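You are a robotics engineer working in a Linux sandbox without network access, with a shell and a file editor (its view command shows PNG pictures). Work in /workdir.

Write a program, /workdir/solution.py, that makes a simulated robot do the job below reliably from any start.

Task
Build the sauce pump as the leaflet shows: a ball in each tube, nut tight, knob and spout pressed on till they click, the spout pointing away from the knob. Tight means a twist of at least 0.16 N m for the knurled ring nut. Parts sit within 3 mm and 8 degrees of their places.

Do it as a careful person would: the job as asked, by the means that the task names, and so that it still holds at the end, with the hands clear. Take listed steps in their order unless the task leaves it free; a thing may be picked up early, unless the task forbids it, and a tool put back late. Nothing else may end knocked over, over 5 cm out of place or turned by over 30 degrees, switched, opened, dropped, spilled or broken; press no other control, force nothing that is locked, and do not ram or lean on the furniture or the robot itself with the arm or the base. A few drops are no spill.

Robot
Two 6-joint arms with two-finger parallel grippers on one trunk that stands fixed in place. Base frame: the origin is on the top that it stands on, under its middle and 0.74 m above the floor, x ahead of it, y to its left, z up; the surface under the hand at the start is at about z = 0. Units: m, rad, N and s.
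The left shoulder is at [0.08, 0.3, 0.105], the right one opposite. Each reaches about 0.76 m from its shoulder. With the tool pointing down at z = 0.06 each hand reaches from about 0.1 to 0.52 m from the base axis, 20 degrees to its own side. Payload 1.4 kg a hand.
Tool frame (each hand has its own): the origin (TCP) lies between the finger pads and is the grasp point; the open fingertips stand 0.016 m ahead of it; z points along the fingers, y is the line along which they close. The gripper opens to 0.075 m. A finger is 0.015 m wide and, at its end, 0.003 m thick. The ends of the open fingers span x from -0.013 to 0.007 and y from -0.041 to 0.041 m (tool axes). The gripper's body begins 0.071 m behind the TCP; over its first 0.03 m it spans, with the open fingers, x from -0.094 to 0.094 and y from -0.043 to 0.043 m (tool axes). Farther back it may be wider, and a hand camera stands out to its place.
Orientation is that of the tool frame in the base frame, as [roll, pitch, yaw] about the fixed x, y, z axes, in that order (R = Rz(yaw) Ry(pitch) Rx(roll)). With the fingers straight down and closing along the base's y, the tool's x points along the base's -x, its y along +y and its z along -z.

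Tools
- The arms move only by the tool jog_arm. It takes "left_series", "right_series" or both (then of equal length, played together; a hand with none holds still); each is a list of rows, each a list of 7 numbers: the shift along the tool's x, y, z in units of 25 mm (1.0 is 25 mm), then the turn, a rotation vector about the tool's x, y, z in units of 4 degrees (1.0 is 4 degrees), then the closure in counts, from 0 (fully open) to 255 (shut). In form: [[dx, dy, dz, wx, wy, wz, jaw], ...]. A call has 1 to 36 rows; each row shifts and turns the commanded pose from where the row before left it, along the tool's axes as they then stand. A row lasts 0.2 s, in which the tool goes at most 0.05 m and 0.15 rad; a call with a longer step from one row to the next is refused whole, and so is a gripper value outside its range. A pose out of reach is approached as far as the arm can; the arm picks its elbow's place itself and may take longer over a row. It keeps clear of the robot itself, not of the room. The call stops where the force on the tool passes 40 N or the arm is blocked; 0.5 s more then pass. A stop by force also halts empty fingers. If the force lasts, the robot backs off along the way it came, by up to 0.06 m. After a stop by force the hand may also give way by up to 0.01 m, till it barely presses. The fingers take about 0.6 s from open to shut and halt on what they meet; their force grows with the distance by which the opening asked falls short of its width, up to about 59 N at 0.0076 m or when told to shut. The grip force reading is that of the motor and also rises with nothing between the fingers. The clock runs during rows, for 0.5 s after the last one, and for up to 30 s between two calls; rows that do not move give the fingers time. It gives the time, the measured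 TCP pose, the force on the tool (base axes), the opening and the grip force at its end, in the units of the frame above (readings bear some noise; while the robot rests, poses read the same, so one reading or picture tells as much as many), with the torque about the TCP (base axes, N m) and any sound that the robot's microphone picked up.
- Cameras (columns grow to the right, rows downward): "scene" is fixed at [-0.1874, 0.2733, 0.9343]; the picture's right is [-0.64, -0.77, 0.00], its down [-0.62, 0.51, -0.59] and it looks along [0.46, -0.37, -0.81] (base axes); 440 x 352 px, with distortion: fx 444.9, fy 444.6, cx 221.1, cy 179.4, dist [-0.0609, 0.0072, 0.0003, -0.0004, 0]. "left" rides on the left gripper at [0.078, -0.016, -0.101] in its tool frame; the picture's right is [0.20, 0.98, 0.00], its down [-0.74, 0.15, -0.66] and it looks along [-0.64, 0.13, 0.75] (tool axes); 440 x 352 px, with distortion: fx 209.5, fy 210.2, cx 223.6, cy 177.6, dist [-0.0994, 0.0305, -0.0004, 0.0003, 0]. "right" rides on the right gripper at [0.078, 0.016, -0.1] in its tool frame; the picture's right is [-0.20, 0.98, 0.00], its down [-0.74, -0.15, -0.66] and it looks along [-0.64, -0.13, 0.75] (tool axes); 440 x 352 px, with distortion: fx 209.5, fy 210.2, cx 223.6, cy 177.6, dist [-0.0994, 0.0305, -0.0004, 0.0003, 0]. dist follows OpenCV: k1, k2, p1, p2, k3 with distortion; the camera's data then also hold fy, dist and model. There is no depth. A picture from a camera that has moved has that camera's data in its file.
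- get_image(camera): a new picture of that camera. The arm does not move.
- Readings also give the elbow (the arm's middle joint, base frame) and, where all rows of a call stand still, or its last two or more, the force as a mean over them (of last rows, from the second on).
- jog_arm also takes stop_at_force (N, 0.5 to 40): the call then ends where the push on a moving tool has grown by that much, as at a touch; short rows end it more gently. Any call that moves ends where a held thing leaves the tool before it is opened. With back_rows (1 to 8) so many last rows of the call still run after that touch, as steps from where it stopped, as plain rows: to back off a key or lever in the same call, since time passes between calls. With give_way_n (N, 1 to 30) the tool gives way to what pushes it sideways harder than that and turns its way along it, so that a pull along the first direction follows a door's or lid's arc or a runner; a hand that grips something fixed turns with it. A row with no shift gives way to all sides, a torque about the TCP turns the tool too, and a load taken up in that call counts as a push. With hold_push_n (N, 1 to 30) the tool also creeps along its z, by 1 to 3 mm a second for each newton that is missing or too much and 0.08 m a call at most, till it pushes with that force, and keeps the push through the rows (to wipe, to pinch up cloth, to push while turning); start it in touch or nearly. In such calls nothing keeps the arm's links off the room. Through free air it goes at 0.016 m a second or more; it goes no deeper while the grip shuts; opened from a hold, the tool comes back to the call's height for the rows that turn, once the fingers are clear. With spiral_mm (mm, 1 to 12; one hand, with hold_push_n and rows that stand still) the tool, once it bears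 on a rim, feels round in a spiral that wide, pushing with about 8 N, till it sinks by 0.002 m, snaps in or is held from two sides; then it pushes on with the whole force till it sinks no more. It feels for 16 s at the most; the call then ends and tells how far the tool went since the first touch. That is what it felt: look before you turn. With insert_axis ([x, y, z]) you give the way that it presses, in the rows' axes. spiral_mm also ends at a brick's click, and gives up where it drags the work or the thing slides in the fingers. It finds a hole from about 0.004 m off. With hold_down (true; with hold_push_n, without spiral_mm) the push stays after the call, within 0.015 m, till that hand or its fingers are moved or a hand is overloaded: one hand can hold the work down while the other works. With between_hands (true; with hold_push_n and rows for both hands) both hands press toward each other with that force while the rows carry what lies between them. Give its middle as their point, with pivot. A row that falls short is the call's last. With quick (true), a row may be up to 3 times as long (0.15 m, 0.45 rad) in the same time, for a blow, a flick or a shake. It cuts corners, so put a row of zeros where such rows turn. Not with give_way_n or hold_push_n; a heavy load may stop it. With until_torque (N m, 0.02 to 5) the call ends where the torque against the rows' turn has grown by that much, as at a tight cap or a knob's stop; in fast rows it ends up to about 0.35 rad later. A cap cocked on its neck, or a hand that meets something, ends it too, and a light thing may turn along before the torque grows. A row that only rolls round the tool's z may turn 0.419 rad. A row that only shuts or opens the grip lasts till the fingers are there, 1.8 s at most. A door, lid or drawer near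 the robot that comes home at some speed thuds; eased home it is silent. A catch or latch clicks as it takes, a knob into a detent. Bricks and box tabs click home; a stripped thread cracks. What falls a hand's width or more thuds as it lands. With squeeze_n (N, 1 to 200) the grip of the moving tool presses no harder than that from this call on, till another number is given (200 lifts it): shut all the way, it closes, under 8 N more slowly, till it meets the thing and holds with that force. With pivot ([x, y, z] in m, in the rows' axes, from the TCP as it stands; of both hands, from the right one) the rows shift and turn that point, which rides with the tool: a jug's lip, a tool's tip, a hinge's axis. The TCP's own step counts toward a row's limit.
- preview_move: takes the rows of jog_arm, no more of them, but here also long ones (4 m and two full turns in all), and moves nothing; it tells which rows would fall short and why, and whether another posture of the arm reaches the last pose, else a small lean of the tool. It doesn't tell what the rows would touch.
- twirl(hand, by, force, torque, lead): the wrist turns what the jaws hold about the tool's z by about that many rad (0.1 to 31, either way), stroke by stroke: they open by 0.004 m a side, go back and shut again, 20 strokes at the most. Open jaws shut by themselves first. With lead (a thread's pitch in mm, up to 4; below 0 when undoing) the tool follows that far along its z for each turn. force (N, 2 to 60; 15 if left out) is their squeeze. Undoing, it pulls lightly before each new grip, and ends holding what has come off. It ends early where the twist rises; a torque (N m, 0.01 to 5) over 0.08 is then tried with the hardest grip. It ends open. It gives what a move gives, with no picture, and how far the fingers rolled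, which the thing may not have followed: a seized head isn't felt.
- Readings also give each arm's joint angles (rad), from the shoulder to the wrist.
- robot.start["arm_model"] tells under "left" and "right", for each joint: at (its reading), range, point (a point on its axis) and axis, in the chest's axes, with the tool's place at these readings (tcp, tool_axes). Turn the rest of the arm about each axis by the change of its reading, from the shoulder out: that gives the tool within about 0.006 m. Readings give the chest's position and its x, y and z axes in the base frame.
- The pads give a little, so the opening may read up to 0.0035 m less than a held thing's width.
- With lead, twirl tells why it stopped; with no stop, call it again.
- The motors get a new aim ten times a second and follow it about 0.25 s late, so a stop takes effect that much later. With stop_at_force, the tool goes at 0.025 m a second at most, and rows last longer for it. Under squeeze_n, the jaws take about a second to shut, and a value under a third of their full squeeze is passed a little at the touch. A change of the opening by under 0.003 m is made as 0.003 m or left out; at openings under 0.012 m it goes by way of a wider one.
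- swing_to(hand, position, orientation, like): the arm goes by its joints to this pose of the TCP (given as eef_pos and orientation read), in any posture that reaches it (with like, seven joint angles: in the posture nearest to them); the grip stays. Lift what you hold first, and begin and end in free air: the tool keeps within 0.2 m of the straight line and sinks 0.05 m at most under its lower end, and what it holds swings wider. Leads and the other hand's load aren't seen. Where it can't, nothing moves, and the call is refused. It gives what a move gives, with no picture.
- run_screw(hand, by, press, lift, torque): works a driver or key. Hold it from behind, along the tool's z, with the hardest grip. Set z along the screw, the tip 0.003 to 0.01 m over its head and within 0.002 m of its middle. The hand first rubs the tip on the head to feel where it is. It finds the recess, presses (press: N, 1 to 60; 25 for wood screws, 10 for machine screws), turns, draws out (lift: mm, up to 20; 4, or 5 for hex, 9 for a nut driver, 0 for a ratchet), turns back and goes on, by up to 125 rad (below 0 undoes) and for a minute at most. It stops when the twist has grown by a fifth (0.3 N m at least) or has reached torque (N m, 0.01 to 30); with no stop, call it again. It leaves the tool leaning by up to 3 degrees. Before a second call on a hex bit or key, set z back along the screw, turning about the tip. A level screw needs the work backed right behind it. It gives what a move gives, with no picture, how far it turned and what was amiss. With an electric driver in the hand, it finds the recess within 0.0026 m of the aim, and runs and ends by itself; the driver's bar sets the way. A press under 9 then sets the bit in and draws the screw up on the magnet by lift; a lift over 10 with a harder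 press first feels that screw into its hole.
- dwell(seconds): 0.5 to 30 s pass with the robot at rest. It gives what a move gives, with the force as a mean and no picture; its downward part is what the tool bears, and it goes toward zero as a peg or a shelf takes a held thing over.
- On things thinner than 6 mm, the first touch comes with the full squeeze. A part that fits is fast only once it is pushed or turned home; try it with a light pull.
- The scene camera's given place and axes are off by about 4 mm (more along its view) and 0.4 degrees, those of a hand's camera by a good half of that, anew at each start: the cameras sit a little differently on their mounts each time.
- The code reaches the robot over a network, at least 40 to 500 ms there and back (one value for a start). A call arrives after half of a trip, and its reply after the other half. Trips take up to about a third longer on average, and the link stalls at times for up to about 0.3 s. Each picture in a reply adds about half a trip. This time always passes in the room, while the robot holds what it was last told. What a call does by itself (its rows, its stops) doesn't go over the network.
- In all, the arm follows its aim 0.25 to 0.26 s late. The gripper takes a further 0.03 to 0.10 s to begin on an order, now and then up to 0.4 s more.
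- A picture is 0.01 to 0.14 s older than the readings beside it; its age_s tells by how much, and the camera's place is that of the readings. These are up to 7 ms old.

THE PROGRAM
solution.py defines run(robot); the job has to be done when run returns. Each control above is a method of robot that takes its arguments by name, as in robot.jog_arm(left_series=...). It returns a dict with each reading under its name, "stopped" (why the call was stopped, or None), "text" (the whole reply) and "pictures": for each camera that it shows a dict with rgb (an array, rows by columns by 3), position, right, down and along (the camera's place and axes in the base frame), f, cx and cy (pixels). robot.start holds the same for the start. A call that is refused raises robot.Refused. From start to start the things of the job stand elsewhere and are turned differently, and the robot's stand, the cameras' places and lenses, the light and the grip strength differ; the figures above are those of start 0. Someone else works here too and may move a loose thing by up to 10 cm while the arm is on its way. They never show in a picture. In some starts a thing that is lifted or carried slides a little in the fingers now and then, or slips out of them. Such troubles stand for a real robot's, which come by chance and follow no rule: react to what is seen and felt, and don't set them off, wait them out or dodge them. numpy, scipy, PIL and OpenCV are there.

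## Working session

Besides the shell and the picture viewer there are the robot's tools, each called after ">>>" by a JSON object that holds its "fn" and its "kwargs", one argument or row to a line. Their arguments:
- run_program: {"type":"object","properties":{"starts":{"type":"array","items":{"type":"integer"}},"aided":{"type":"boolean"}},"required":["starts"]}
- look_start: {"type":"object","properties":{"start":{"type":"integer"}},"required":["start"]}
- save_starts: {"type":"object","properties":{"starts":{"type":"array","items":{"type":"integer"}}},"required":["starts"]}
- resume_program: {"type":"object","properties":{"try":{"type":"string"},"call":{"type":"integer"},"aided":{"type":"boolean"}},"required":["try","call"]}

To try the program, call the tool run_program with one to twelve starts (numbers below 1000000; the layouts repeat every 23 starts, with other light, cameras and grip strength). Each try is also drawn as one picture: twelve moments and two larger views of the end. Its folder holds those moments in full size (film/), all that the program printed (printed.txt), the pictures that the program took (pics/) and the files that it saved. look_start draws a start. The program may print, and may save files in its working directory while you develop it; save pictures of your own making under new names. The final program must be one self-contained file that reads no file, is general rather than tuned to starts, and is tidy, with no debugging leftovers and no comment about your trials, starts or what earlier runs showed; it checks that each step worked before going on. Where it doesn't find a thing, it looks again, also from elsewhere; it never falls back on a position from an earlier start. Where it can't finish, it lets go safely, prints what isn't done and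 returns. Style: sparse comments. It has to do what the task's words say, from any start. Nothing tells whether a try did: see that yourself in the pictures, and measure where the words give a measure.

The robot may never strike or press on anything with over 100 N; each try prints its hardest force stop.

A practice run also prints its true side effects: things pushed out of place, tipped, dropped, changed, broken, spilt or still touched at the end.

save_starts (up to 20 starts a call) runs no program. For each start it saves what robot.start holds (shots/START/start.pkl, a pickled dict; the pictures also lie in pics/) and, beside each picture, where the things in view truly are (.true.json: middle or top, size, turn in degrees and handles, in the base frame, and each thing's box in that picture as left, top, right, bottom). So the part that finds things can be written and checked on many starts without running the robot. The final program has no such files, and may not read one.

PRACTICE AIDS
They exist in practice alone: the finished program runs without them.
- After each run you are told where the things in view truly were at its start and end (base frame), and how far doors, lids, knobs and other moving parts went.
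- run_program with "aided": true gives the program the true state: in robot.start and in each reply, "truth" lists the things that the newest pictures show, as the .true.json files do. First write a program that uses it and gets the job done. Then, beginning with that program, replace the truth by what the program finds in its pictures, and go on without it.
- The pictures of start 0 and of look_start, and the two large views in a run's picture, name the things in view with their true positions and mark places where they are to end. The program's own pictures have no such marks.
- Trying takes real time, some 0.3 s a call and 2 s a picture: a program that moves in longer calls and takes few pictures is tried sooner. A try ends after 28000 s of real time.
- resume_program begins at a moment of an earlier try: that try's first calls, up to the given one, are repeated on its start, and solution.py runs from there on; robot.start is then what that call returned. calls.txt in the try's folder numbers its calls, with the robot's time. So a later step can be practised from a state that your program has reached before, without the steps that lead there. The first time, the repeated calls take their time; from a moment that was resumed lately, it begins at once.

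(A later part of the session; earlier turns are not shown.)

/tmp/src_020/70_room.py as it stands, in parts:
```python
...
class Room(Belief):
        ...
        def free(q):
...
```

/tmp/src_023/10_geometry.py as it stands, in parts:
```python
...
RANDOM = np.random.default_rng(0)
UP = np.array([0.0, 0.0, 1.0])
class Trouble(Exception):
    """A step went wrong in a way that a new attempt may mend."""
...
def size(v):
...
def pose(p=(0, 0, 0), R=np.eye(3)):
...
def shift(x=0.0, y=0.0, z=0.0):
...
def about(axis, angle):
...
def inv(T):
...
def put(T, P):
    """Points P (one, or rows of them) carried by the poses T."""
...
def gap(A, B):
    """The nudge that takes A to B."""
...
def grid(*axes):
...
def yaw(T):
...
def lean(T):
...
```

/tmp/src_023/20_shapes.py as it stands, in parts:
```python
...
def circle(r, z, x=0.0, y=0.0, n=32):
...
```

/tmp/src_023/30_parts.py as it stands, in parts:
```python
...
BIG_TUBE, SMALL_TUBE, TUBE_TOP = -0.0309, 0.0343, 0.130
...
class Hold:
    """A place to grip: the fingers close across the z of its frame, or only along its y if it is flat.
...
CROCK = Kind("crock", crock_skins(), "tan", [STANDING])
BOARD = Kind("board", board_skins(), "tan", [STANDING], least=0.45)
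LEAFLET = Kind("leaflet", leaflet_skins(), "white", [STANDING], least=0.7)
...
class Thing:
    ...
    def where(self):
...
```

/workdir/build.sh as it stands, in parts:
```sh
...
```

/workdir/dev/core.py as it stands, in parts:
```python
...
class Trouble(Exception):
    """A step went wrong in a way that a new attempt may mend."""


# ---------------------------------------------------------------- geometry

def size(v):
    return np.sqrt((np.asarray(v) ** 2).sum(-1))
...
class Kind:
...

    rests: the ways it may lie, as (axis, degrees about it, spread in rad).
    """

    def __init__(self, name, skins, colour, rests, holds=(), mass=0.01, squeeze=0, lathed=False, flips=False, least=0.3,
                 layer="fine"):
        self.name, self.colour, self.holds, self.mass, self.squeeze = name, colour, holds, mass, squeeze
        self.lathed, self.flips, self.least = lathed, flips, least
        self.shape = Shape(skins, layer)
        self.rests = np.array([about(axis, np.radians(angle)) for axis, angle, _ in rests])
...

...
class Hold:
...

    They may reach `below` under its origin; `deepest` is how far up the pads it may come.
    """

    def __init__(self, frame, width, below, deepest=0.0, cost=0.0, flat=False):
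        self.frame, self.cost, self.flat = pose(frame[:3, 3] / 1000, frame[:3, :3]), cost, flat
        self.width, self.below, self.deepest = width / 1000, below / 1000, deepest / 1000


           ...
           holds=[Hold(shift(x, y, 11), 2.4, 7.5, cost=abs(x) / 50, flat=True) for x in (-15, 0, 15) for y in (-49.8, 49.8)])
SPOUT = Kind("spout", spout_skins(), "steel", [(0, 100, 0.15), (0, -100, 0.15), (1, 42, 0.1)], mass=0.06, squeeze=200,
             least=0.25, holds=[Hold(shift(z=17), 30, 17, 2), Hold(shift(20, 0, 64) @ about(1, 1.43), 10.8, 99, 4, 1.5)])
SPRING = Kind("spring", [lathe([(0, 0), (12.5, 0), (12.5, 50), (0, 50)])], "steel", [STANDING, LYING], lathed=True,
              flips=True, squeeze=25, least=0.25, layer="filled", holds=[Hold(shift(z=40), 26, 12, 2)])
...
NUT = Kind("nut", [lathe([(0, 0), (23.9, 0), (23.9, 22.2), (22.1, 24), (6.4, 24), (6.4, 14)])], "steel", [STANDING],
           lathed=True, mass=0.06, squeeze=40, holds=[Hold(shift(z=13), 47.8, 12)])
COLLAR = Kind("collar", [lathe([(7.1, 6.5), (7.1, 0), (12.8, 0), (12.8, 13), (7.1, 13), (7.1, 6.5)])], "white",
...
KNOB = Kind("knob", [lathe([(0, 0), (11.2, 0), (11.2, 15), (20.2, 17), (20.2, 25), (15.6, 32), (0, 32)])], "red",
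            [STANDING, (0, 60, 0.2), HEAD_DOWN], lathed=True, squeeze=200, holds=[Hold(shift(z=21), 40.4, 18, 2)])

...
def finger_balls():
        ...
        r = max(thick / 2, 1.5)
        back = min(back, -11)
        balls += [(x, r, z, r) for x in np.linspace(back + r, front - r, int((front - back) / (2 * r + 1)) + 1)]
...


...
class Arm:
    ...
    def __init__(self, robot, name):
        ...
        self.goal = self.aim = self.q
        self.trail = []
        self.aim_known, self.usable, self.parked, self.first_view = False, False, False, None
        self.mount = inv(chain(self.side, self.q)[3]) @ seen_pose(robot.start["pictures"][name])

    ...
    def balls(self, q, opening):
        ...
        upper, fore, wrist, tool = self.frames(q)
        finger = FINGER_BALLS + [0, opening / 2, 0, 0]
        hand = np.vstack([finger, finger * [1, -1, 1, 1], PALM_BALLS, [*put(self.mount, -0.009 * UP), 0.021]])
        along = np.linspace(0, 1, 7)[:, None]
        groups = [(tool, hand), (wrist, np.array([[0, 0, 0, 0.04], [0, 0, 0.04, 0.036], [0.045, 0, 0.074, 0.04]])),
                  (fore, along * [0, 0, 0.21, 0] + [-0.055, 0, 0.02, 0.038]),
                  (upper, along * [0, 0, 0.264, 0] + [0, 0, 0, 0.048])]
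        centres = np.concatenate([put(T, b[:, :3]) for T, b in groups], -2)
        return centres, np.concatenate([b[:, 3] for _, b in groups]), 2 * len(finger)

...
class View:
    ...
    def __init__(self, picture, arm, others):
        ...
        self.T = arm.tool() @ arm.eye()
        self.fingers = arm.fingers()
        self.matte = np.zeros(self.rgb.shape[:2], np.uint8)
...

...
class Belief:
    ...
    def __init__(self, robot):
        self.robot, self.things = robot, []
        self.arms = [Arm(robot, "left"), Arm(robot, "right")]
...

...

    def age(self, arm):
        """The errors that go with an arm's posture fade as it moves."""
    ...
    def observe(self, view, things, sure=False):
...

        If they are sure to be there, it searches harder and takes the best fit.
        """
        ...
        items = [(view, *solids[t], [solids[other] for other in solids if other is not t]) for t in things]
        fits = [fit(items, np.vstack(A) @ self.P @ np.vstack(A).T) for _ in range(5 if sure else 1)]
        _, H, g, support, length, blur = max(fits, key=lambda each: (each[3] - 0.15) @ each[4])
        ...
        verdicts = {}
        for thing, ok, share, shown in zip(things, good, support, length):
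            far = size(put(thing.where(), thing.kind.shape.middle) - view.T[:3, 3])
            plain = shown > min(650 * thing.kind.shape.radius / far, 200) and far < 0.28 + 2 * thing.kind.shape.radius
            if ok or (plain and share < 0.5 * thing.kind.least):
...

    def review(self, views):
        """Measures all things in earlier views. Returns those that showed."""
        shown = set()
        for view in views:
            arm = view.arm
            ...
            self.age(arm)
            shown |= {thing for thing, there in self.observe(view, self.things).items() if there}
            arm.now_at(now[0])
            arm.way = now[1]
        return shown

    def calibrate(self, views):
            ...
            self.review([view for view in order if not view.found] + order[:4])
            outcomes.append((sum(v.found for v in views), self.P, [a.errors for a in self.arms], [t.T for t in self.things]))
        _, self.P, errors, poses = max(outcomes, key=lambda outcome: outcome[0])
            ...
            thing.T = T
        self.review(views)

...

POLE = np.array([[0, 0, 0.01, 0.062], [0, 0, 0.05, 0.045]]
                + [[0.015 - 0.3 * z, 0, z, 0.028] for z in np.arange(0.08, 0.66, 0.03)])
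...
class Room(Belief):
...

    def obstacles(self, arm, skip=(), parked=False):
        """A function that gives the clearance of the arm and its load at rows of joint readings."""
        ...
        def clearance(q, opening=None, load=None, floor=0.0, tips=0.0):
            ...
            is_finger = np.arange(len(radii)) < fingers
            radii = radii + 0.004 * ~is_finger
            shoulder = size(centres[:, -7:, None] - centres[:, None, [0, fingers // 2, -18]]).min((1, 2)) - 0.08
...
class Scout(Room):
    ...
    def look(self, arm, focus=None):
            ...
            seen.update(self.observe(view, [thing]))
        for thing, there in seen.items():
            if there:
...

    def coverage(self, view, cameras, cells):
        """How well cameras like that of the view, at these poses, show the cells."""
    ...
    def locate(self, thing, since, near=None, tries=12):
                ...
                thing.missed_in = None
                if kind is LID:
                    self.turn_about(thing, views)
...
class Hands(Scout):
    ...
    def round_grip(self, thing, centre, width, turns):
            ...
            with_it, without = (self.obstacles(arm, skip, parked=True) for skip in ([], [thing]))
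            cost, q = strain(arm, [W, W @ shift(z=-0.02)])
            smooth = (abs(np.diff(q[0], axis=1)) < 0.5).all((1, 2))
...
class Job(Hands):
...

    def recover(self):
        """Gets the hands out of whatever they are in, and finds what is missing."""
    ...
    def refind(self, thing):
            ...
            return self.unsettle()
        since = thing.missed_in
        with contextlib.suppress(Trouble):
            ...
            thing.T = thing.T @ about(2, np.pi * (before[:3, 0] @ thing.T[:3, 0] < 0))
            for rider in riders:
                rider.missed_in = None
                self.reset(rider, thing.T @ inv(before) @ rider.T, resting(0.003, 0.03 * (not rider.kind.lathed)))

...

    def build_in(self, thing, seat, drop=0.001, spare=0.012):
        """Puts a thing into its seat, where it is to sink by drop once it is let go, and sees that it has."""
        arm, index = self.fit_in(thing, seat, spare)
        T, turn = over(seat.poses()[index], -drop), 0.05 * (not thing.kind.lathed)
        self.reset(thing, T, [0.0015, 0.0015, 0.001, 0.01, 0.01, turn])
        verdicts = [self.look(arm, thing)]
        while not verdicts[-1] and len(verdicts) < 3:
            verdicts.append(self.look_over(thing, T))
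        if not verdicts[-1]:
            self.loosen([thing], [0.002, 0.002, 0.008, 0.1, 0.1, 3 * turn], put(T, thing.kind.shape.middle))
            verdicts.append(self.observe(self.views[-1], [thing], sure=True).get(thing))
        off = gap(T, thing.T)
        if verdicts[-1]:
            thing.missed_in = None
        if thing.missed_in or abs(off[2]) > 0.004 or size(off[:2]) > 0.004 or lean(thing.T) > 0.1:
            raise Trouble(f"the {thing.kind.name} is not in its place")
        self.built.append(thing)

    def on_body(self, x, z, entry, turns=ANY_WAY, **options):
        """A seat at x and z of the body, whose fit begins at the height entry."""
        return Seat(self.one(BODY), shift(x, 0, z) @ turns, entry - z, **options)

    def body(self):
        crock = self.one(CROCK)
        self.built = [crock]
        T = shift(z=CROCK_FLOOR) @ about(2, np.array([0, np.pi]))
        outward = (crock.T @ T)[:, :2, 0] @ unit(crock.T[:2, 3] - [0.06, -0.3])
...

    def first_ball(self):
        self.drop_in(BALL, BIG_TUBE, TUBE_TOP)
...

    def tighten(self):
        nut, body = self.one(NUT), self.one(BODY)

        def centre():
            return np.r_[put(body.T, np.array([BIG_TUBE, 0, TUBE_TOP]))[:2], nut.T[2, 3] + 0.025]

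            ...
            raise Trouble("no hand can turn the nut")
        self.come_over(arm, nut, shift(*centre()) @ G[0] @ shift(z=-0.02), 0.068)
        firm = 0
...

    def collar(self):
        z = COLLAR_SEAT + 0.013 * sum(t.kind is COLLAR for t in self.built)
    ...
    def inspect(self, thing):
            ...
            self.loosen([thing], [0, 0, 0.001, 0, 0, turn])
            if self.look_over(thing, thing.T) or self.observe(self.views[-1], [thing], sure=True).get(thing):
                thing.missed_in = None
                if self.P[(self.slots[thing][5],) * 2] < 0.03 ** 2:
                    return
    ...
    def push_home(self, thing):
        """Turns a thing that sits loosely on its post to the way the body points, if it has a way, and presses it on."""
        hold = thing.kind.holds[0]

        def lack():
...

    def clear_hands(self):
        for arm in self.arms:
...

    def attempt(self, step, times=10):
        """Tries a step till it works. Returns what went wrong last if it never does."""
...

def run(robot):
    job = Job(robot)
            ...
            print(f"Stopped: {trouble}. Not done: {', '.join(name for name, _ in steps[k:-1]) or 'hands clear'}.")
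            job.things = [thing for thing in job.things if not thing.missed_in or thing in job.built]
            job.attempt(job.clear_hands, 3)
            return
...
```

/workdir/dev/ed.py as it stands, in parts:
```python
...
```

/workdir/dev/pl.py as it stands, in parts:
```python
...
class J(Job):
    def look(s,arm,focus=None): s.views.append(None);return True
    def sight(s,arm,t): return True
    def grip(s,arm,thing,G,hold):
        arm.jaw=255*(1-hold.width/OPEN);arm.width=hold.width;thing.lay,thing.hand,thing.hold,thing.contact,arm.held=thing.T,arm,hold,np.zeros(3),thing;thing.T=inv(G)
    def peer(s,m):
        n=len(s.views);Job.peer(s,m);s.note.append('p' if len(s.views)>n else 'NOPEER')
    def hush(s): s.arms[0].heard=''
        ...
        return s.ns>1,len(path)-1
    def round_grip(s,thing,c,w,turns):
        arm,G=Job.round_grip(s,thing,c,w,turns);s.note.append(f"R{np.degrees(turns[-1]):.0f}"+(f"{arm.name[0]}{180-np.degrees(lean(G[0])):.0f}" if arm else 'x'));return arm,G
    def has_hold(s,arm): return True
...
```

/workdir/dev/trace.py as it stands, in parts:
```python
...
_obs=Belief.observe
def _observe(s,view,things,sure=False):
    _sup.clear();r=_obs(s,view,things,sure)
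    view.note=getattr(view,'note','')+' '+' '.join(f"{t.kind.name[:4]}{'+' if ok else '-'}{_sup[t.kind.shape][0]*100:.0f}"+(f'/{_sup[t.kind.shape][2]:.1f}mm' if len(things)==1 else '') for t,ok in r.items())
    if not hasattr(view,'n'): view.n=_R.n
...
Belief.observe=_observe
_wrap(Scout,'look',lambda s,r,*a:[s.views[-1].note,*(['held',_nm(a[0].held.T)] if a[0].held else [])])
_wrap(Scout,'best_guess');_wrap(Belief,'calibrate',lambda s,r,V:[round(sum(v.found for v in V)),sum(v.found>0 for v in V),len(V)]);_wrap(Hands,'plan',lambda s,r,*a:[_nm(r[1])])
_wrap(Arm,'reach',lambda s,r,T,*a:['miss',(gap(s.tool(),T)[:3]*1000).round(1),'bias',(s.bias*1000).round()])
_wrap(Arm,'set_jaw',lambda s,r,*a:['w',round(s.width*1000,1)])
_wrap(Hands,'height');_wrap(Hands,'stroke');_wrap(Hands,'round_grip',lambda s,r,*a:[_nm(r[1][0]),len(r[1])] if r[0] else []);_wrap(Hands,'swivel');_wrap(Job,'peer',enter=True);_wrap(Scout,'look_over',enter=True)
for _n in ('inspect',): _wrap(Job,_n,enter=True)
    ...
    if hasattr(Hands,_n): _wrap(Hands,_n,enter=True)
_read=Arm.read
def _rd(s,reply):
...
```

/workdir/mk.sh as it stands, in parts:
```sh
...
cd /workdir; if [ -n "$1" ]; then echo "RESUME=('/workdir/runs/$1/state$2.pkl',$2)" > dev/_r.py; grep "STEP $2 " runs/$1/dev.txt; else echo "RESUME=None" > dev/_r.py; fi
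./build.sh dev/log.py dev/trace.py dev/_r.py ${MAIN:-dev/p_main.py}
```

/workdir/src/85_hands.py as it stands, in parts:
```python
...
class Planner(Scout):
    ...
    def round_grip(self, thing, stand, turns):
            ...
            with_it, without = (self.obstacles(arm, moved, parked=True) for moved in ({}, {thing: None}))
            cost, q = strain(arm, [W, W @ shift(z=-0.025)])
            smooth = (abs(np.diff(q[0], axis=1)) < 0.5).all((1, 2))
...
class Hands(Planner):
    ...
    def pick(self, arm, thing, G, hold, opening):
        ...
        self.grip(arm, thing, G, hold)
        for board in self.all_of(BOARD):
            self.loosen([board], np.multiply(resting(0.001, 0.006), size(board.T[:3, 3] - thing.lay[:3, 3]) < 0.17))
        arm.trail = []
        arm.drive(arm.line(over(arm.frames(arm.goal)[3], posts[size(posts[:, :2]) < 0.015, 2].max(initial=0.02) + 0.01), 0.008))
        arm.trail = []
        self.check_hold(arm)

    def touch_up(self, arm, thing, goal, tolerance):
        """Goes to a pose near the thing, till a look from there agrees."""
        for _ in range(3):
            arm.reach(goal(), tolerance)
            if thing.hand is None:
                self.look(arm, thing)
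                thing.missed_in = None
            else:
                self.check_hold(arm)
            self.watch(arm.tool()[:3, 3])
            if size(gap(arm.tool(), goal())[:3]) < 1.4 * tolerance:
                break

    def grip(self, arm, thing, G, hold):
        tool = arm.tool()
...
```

```bash
cd /workdir && dev/py - <<'E'
from ed import *
# ---- parts
sub('30','''    def __init__(self, name, skins, colour, rests, holds=(), mass=0.01, squeeze=0, lathed=False, flips=False, least=0.3,
                 layer="fine"):
        self.name, self.colour, self.holds, self.mass, self.squeeze = name, colour, holds, mass, squeeze
        self.lathed, self.flips, self.least = lathed, flips, least
''','''    def __init__(self, name, skins, colour, rests, holds=(), turning=None, mass=0.01, squeeze=0, lathed=False, flips=False,
                 least=0.3, layer="fine"):
        self.name, self.colour, self.holds, self.turning = name, colour, holds, turning
        self.mass, self.squeeze, self.lathed, self.flips, self.least = mass, squeeze, lathed, flips, least
''')
sub('30','''spread in rad).
''','''spread in rad). turning: the hold to turn or press it by.
    least: the share of its outline that a picture has to confirm.
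''')
sub('30','''how far up the pads it may come.
''','''how far up the pads it may come. A weak hold only does for
    moving a thing about on the table.
''')
sub('30','''cost=0.0, flat=False):
        self.frame, self.cost, self.flat = pose(frame[:3, 3] / 1000, frame[:3, :3]), cost, flat
''','''cost=0.0, flat=False, weak=False):
        self.frame, self.cost, self.flat, self.weak = pose(frame[:3, 3] / 1000, frame[:3, :3]), cost, flat, weak
''')
cut('30','[(0, 100, 0.15)','SPRING = ','''[(0, 105, 0.15), (0, -105, 0.15), (1, 42, 0.1)], mass=0.06, squeeze=200,
             holds=[Hold(shift(z=17), 30, 17, 2), Hold(shift(20, 0, 64) @ about(1, 1.43), 10.8, 99, 4, 1.5, weak=True)],
             turning=Hold(shift(9, 0, 56), 10.8, 16, flat=True), least=0.25)
''')
sub('30','47.8, 12)])','47.8, 12)], turning=Hold(shift(z=25), 47.8, 24))')
sub('30','40.4, 18, 2)])','''40.4, 18, 2)],
            turning=Hold(shift(z=21), 40.4, 18))''')
sub('10','''may mend."""
''','''may mend."""


class Spoilt(Trouble):
    """A step went wrong for good."""
''')
# ---- arm
sub('40','min(back, -11)','min(back, np.interp(z, [-58, -38, -18, 10], [-94, -58, -33, -11]))  # with the web behind the finger')
sub('40','''        self.trail = []
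        self.aim_known''','''        self.trail, self.mishaps = [], []
        self.aim_known''')
cut('40','        finger = FINGER_BALLS + [0','                  (fore, along','''        along = np.linspace(0, 1, 7)[:, None]
        groups = [(tool @ shift(y=opening / 2), FINGER_BALLS), (tool @ shift(y=-opening / 2), FINGER_BALLS * [1, -1, 1, 1]),
                  (tool, np.vstack([PALM_BALLS, [*put(self.mount, -0.009 * UP), 0.021]])),
                  (wrist, np.array([[0, 0, 0, 0.04], [0, 0, 0.04, 0.036], [0.045, 0, 0.074, 0.04]])),
''')
sub('40','2 * len(finger)','2 * len(FINGER_BALLS)')
sub('50','self.fingers = arm.fingers()','self.fingers, self.shares = arm.fingers(), {}')
# ---- belief
sub('60','self.robot, self.things = robot, []','self.robot, self.things, self.built = robot, [], []')
sub('60','''    def age(self, arm):''','''    def snapshot(self):
        return self.P.copy(), [arm.errors.copy() for arm in self.arms], [thing.T for thing in self.things]

    def restore(self, snapshot):
        self.P, errors, poses = snapshot
        for arm, each in zip(self.arms, errors):
            arm.errors = each
        for thing, T in zip(self.things, poses):
            thing.T = T

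    def age(self, arm):''')
sub('60','sure=False):','sure=0):')
sub('60','it searches harder and takes the best fit.','it takes the best of that many fits.')
sub('60','range(5 if sure else 1)','range(max(sure, 1))')
sub('60','''zip(things, good, support, length):
''','''zip(things, good, support, length):
            view.shares[thing] = share, shown
''')
cut('60','    def review(self, views):','        for view in views:','''    def share(self, view, things):
        """How much of the things' outlines the view has confirmed, and their length in pixels."""
        support, length = np.reshape([view.shares.get(thing, (0, 0)) for thing in things], (-1, 2)).T
        return support @ length / (length.sum() + 1e-9), length.sum()

    def refit(self, view, things, spans, point=None, margin=0.08, farthest=0.03):
        """Fits things anew as if they had moved as one, and keeps the outcome if it is clearly better."""
        before, kept, first, share = self.snapshot(), (dict(view.shares), view.T), things[0].T, self.share(view, things)[0]
        point = first[:3, 3] if point is None else point
        self.loosen(things, spans, point)
        found = any(self.observe(view, things, 1 if share > 0.5 else 3).values())
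        moved = size(put(things[0].T @ inv(first), point) - point)
        if found and moved < farthest and self.share(view, things)[0] > max(share + 0.08, things[0].kind.least + margin):
            return True
        self.restore(before)
        view.shares, view.T = kept
        return False

    def review(self, views):
        """Measures all things in earlier views."""
''')
cut('60','            outcomes.append(','        self.review(views)','''            outcomes.append((sum(view.found for view in views), self.snapshot()))
        self.restore(max(outcomes, key=lambda outcome: outcome[0])[1])
''')
cut('60','            shown |= {','            arm.now_at(now','''            self.observe(view, self.things)
''')
sub('60','''        return shown
''','')
# ---- room
sub('70','[0, 0, 0.05, 0.045]]','[0, 0, 0.05, 0.045]] + [[-0.03, y, 0.03, 0.06] for y in np.linspace(-0.24, 0.24, 9)]')
sub('70','radii + 0.004 * ~is_finger','radii + 0.005 * ~is_finger + 0.002 * (is_finger & (radii > 0.006))')
cut('70','    def obstacles(','        tree = ','''    def obstacles(self, arm, moved=None, parked=False):
        """A function that gives the clearance of the arm and its load at rows of joint readings.

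        moved: other poses for some of the things, or None for those that are to be left out.
        """
        poses = {t: t.T for t in self.things if t.hand is None} | (moved or {})
        points = [put(T, t.kind.points) for t, T in poses.items() if T is not None]
''')
# ---- find
cut('80','        for thing, there in seen.items():','    def coverage','''        for board in self.all_of(BOARD):
            share, length = self.share(view, [board])
            if share < BOARD.least and length > 300 and self.refit(view, [board], resting(0.004, 0.04)):
                seen[board] = True
        verdicts = {t: there for t, there in seen.items() if t.hand is None and t.kind is not LEAFLET and t not in self.built}
        share, length = self.share(view, self.pump())
        if length > 200 and any(t in seen for t in self.built):
            verdicts[self.built[0]] = share > 0.22
        for thing, there in verdicts.items():
            if there:
                thing.missed_in = None
            else:
                thing.miss(view)
        self.views = self.views[-39:] + [view]
        return seen.get(focus)

    def pump(self):
        """The crock and all that rides in it."""
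        return [thing for thing in self.built if thing.hand is None]

''')
sub('80','if kind is LID:','if kind in (LID, BOARD):')
# ---- job
cut('90','    def recover(self):','        since = thing.missed_in','''    def recover(self, failures):
        """Gets the hands out of whatever they are in, and finds what is missing."""
        for arm in self.arms:
            thing = arm.held
            lost = thing is not None and not self.has_hold(arm)
            if lost:
                place = thing.where()[:3, 3]
                thing.hand = arm.held = None
                self.reset(thing, shift(*place[:2], -1), resting(0))
            if arm.usable:
                with contextlib.suppress(Trouble):
                    arm.retrace()
            if lost:
                arm.jaw = 0.0
                self.look(arm)
                thing.missed_in = self.views[-1]
        for thing in sorted(self.things, key=lambda t: (t.kind is not CROCK) + RANDOM.random()):
            if thing.missed_in:
                with contextlib.suppress(Trouble if thing.kind is BOARD else ()):
                    self.refind(thing)
                thing.missed_in = None
        for arm in self.arms:
            if arm.held is not None and failures:
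                self.park(arm)
                self.check_hold(arm)
                if failures % 3 == 0:
                    self.put_down(arm)

    def refind(self, thing):
''')
sub('90','''            for rider in riders:
                rider.missed_in = None
''','''            for rider in riders:
''')
cut('90','    def build_in(','    def on_body','''    def build_in(self, thing, seat, drop=0.001, spare=0.012):
        """Puts a thing into its seat, where it is to sink by drop once it is let go, and sees that it has."""
        arm, index = self.fit_in(thing, seat, spare)
        turn = 0.05 * (not thing.kind.lathed)

        def place():
            return over(seat.poses()[index], -drop)

        self.reset(thing, place(), [0.0015, 0.0015, 0.001, 0.01, 0.01, turn])
        self.built.append(thing)
        try:
            verdicts = [self.sight(arm, thing)]
            while not verdicts[-1] and len(verdicts) < 3:
                verdicts.append(self.look_over(thing, place()))
        finally:
            self.built.remove(thing)
        middle = put(thing.T, thing.kind.shape.middle)
        verdicts.append(self.refit(self.views[-1], [thing], [0.002, 0.002, 0.006, 0.08, 0.08, 3 * turn], middle))
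        if not any(verdicts) and False in verdicts[:-1]:
            thing.missed_in = self.views[-1]
        off = gap(place(), thing.T)
        if thing.missed_in or abs(off[2]) > 0.004 or size(off[:2]) > 0.004 or lean(thing.T) > 0.1:
            raise Trouble(f"the {thing.kind.name} is not in its place")
        self.built.append(thing)

''')
sub('90','''        self.built = [crock]
''','''        self.built[:] = [crock]
''')
cut('90','    def peer(','    def first_ball','''    def peer(self, x):
        """Looks straight down into the tube at x of the body. Returns the view, unless something is in the way."""
        mouth, options = put(self.one(BODY).T, np.array([x, 0, TUBE_TOP])), []
        for arm in (each for each in self.arms if each.usable):
            cameras = self.outlooks(arm, mouth[None], 0.15, 0.2, 20000)[1]
            cameras[:, :3, 3] = mouth + np.outer(RANDOM.uniform(0.12, 0.2, len(cameras)), UP)
            uv = arm.first_view.lens(put(inv(cameras), mouth))
            cameras = cameras[(abs(uv - [220, 85]) < [150, 50]).all(1)]
            q = arm.solve(cameras @ inv(arm.eye()))
            q = q[leeway(q) > 0.05]
            q = q[np.argsort(size((q - arm.q) * SWEEP) + RANDOM.uniform(0, 0.05, len(q)))]
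            i = self.first_clear(arm, q, 0.015)
            if i is not None:
                options.append((size((q[i] - arm.q) * SWEEP) + arm.parked, arm, q[i]))
        if options:
            _, arm, q = min(options, key=lambda option: option[0])
            self.park(self.other(arm))
            self.travel(arm, q, settle=True)
            self.sight(arm, self.one(BODY))
            view, eye = self.views[-1], put(inv(self.one(BODY).T), self.views[-1].T[:3, 3])
            if size(eye[:2] - [x, 0]) < 0.008 and view.sees(view.project(mouth + circle(0.012, 0))).all():
                return view

    def tube_holds(self, kind, x):
        """The floor of a tube is far brighter than its wall, till a ball or the spring's coils hide it."""
        big, verdicts = x == BIG_TUBE, []
        for _ in range(4):
            with contextlib.suppress(Trouble):
                view = self.peer(x)
                if view is None:
                    continue

                def brightness(radii, heights, percentile=50):
                    P = np.vstack([circle(r, z, x * 1000) for r, z in grid(radii, heights)]) / 1000
                    return np.percentile(pick(view.rgb, view.project(put(self.one(BODY).T, P))).mean(1), percentile)

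                floor = brightness([1, 2.5, 4], [16]) if kind is BALL else brightness([11, 12], [70, 80], 75)
                verdicts.append(floor / brightness([14.8 if big else 7.8], [90, 100, 110]) < (4.0 if big else 2.5))
                if verdicts[-1] or len(verdicts) == 2:
                    break
        return any(verdicts) or not verdicts

    def drop_in(self, kind, x, z):
        thing = self.loose(kind)
        self.fit_in(thing, self.on_body(x, z, TUBE_TOP, tolerance=0.0013), 0.008)
        self.reset(thing, over(thing.T, -1), resting(0))
        if not self.tube_holds(kind, x):
            thing.missed_in = self.views[-1]
            raise Trouble(f"the {kind.name} is not in its tube")
        self.things.remove(thing)

''')
cut('90','        def centre():\n            return np.r_','            if arm:','''        def stand():
            return shift(*put(body.T, np.array([BIG_TUBE, 0, TUBE_TOP]))[:2], nut.T[2, 3])

        for span in (90, 45):
            arm, G = self.round_grip(nut, stand(), -np.radians(np.arange(0, span + 1, 7.5)))
''')
s=open(path('90')).read();i=s.index('    def tighten');j=s.index('    def collar')
open(path('90'),'w').write(s[:i]+s[i:j].replace('shift(*centre())','stand()').replace('shift(z=-0.02)','shift(z=-0.025)')+s[j:])
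sub('90','''self.observe(self.views[-1], [thing], sure=True).get(thing):
                thing.missed_in = None
                if self''','''self.observe(self.views[-1], [thing], 5).get(thing):
                if self''')
cut('90','        hold = thing.kind.holds[0]\n','    def clear_hands','''        hold, has_way = thing.kind.turning, not thing.kind.lathed

        def lack():
            return has_way * float(yaw(inv(thing.where()) @ self.one(BODY).T))

        def stand():
            return shift(*thing.T[:3, 3]) @ about(2, has_way * yaw(thing.T))

        for _ in range(8):
            if has_way:
                self.inspect(thing)
            if self.clicked():
                if abs(lack()) > np.radians(8):
                    raise Spoilt(f"the {thing.kind.name} has clicked on askew")
                return
            for part in (1, 0.6, 0.3):
                arm, G = self.round_grip(thing, stand(), np.linspace(0, part * lack(), int(abs(part * lack()) / 0.15) + 2))
                if arm:
                    break
            else:
                raise Trouble(f"no hand can grip the {thing.kind.name} in its place")
            self.come_over(arm, thing, stand() @ G[0] @ shift(z=-0.025), hold.width + 0.02)
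            self.touch_up(arm, thing, lambda: stand() @ G[0], 0.0015)
            try:
                self.grip(arm, thing, inv(thing.T) @ stand() @ G[0], hold)
                for _ in range(3 if part == 1 else 1):
                    if abs(lack()) > 0.025:
                        self.swivel(arm, part * lack())
                        self.unsettle()
                        self.look(arm)
                        self.follow_pump()
                if abs(lack()) < 0.06:
                    self.press(arm)
            finally:
                self.release(arm, hold.width + 0.02)
                self.withdraw(arm)
                self.unsettle()
        raise Trouble(f"the {thing.kind.name} does not click on as it should")

''')
cut('90','    def attempt(','def run(','''    def attempt(self, step, times=12):
        """Tries a step till it works, shunning postures that have failed. Returns what went wrong if it never does."""
        for arm in self.arms:
            arm.mishaps = []
        for failures in range(times):
            self.intent = None
            try:
                self.recover(failures)
                return step()
            except Spoilt as error:
                return error
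            except Exception as error:
                trouble = error
                if self.intent:
                    self.intent[0].mishaps.append(self.intent[1])
        return trouble


''')
sub('90','''            job.things = [thing for thing in job.things if not thing.missed_in or thing in job.built]
''','''            for thing in job.things:
                thing.missed_in = None
''')
E
cat > dev/p_main.py <<'E'

class Over(BaseException): pass
def run(robot):
    job=start_dev(robot,RESUME[0] if RESUME else None);rec=Job.recover
    def guard(f):
        def g(*a):
            if _R.t>3600: raise Over
            try: return f(*a)
            except Exception as e:
                say('TROUBLE',e if isinstance(e,Trouble) else ''.join(_tb.format_exc().splitlines(True)[-9:]));dump(job,f'trouble{_R.n}.pkl');notes.append(f'{k}:{str(e)[4:44]}');raise
        return g
    Job.recover=guard(rec);notes=[]
    try:
        for k,(name,step) in enumerate(job.steps()):
            if RESUME and k<RESUME[1]: continue
            dump(job,f'state{k}.pkl');say('==== STEP',k,name)
            if job.attempt(guard(step),8): print('failed',name);break
            say('truth',truth_line())
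            if k==0: say('things',[t.kind.name+_nm(t.T) for t in job.things])
    except Over: print('over',name)
    print('cpu',round(_time.process_time()),'calls',_R.n,notes[:8])
E
dev/py - <<'E'
from ed import *
sub('dev/trace.py','sure=False','sure=0')
sub('dev/trace.py',"    view.note=getattr","    if not sure: view.note=getattr")
sub('dev/trace.py',"[s.views[-1].note,","[getattr(s.views[-1],'note',''),f'P{s.share(s.views[-1],s.pump())[0]*100:.0f}',")
sub('dev/trace.py',"_wrap(Hands,'plan'","_wrap(Planner,'plan'")
sub('dev/trace.py',"_wrap(Hands,'round_grip'","_wrap(Hands,'wiggle');_wrap(Job,'tube_holds');_wrap(Planner,'round_grip'")
sub('dev/trace.py',"_wrap(Job,'peer',enter=True)","_wrap(Job,'peer',enter=True)")
sub('dev/trace.py',"_read=Arm.read",'''_rf=Belief.refit
def _refit(s,view,things,*a,**k):
    b=s.share(view,things)[0];T=things[0].T;r=_rf(s,view,things,*a,**k)
    if r: say('REFIT',things[0].kind.name,f'{b:.2f}>{s.share(view,things)[0]:.2f}',(gap(T,things[0].T)*[1000,1000,1000,57,57,57]).round(1))
    _pk.dump((view.n if hasattr(view,'n') else _R.n,view.T,[(t.kind.name,t.where()) for t in s.things],view.free.shape),_shots)
    return r
Belief.refit=_refit
_read=Arm.read''')
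sub('dev/pl.py',"    def peer(s,m):\n        n=len(s.views);Job.peer(s,m);s.note.append('p' if len(s.views)>n else 'NOPEER')","    def tube_holds(s,*a): return True\n    def refit(s,*a,**k): return False")
sub('dev/pl.py',"def round_grip(s,thing,c,w,turns):\n        arm,G=Job.round_grip(s,thing,c,w,turns)","def round_grip(s,thing,c,turns):\n        arm,G=Job.round_grip(s,thing,c,turns)")
sub('dev/pl.py',"def sight(s,arm,t): return True","def sight(s,arm,t): s.views.append(None);return True")
E
./build.sh && (dev/py pl.py 1 3 4 5 6 7 > /tmp/pl_a.txt 2>&1 & dev/py pl.py 8 9 10 11 0 15 > /tmp/pl_b.txt 2>&1; wait; cat /tmp/pl_a.txt /tmp/pl_b.txt | cut -c1-330)
```

```text
1 bod:l30 bal:r8 bal:? spr:r15 plu:r22 lid:l10~,r25 nut:l30 nut:R-90r12 fir:r22 sec:r22 kno:r22 kno:R-0r24 spo:r60 spo:R50x,R30x,R15x,!and can grip the spout in its place han: 43
3 bod:r22 bal:r15 bal:? spr:r22 plu:r30 lid:l30 nut:r22 nut:R-90r12 fir:r22 sec:r22 kno:r22 kno:R0r24 spo:r22 spo:R130x,R78r27,R52l48 han: 28
4 bod:r30 bal:? bal:? spr:r22 plu:r30 lid:l0~,l35 nut:r30 nut:R-90r12 fir:r22 sec:r22 kno:r22 kno:R0r24 spo:r75 spo:R-20l27 han: 35
5 bod:r22 bal:r22 bal:r8 spr:r15 plu:r22 lid:l45 nut:r22 nut:R-90r12 fir:r30 sec:r22 kno:r22 kno:R0r24 spo:r10~,r75 spo:R-10l33 han: 38
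6 bod:r30 bal:? bal:? spr:r22 plu:l30 lid:l35 nut:l30 nut:R-90r12 fir:r30 sec:r30 kno:r30 kno:R-0l30 spo:r15~,l75 spo:R-10x,R-6x,R-3x,!and can grip the spout in its place han: 28
7 bod:r38 bal:r8 bal:? spr:r22 plu:r22 lid:l10~,r30 nut:r22 nut:R-90r12 fir:r0~,r22 sec:r38 kno:r22 kno:R0r24 spo:r7~,l75 spo:R0r18 han: 63
8 bod:r22 bal:r15 bal:? spr:r22 plu:r30 lid:l10~,l5~,l35 nut:r22 nut:R-90r12 fir:r22 sec:r22 kno:r22 kno:R-0r24 spo:r17~,l75 spo:R60x,R36r18,R24l30 han: 49
9 bod:r30 bal:r8 bal:r8 spr:r22 plu:r30 lid:l10~,r40 nut:r22 nut:R-90r12 fir:r22 sec:r22 kno:r22 kno:R0r24 spo:r38 spo:R-90r15 han: 42
10 bod:r30 bal:r15 bal:? spr:r22 plu:r30 lid:l35 nut:r22 nut:R-90r18 fir:r38 sec:r22 kno:r22 kno:R0r24 spo:r22 spo:R130x,R78r27,R52l42 han: 24
11 bod:r22 bal:r15 bal:? spr:r22 plu:r22 lid:l5~,l35 nut:r22 nut:R-90r12 fir:r22 sec:r22 kno:r22 kno:R-0r24 spo:r60 spo:R130x,R78x,R39r12,R91x,R55x,R27r18,R64x,R38x,R19r24,R45x,R27x,R13x,!and can grip the spout in its place han: 38
0 bod:r22 bal:r15 bal:r15 spr:r75 plu:r30 lid:l35 nut:r30 nut:R-90r12 fir:r22 sec:r22 kno:r22 kno:R0r24 spo:r75 spo:R-10l27 han: 31
15 bod:l30 bal:r8 bal:!and can take the ball to its place spr:r22 plu:l30 lid:l10~,l30 nut:r22 nut:R-90r12 fir:r22 sec:r22 kno:r22 kno:R0r24 spo:r15~,l75 spo:R20r15 han: 40
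```

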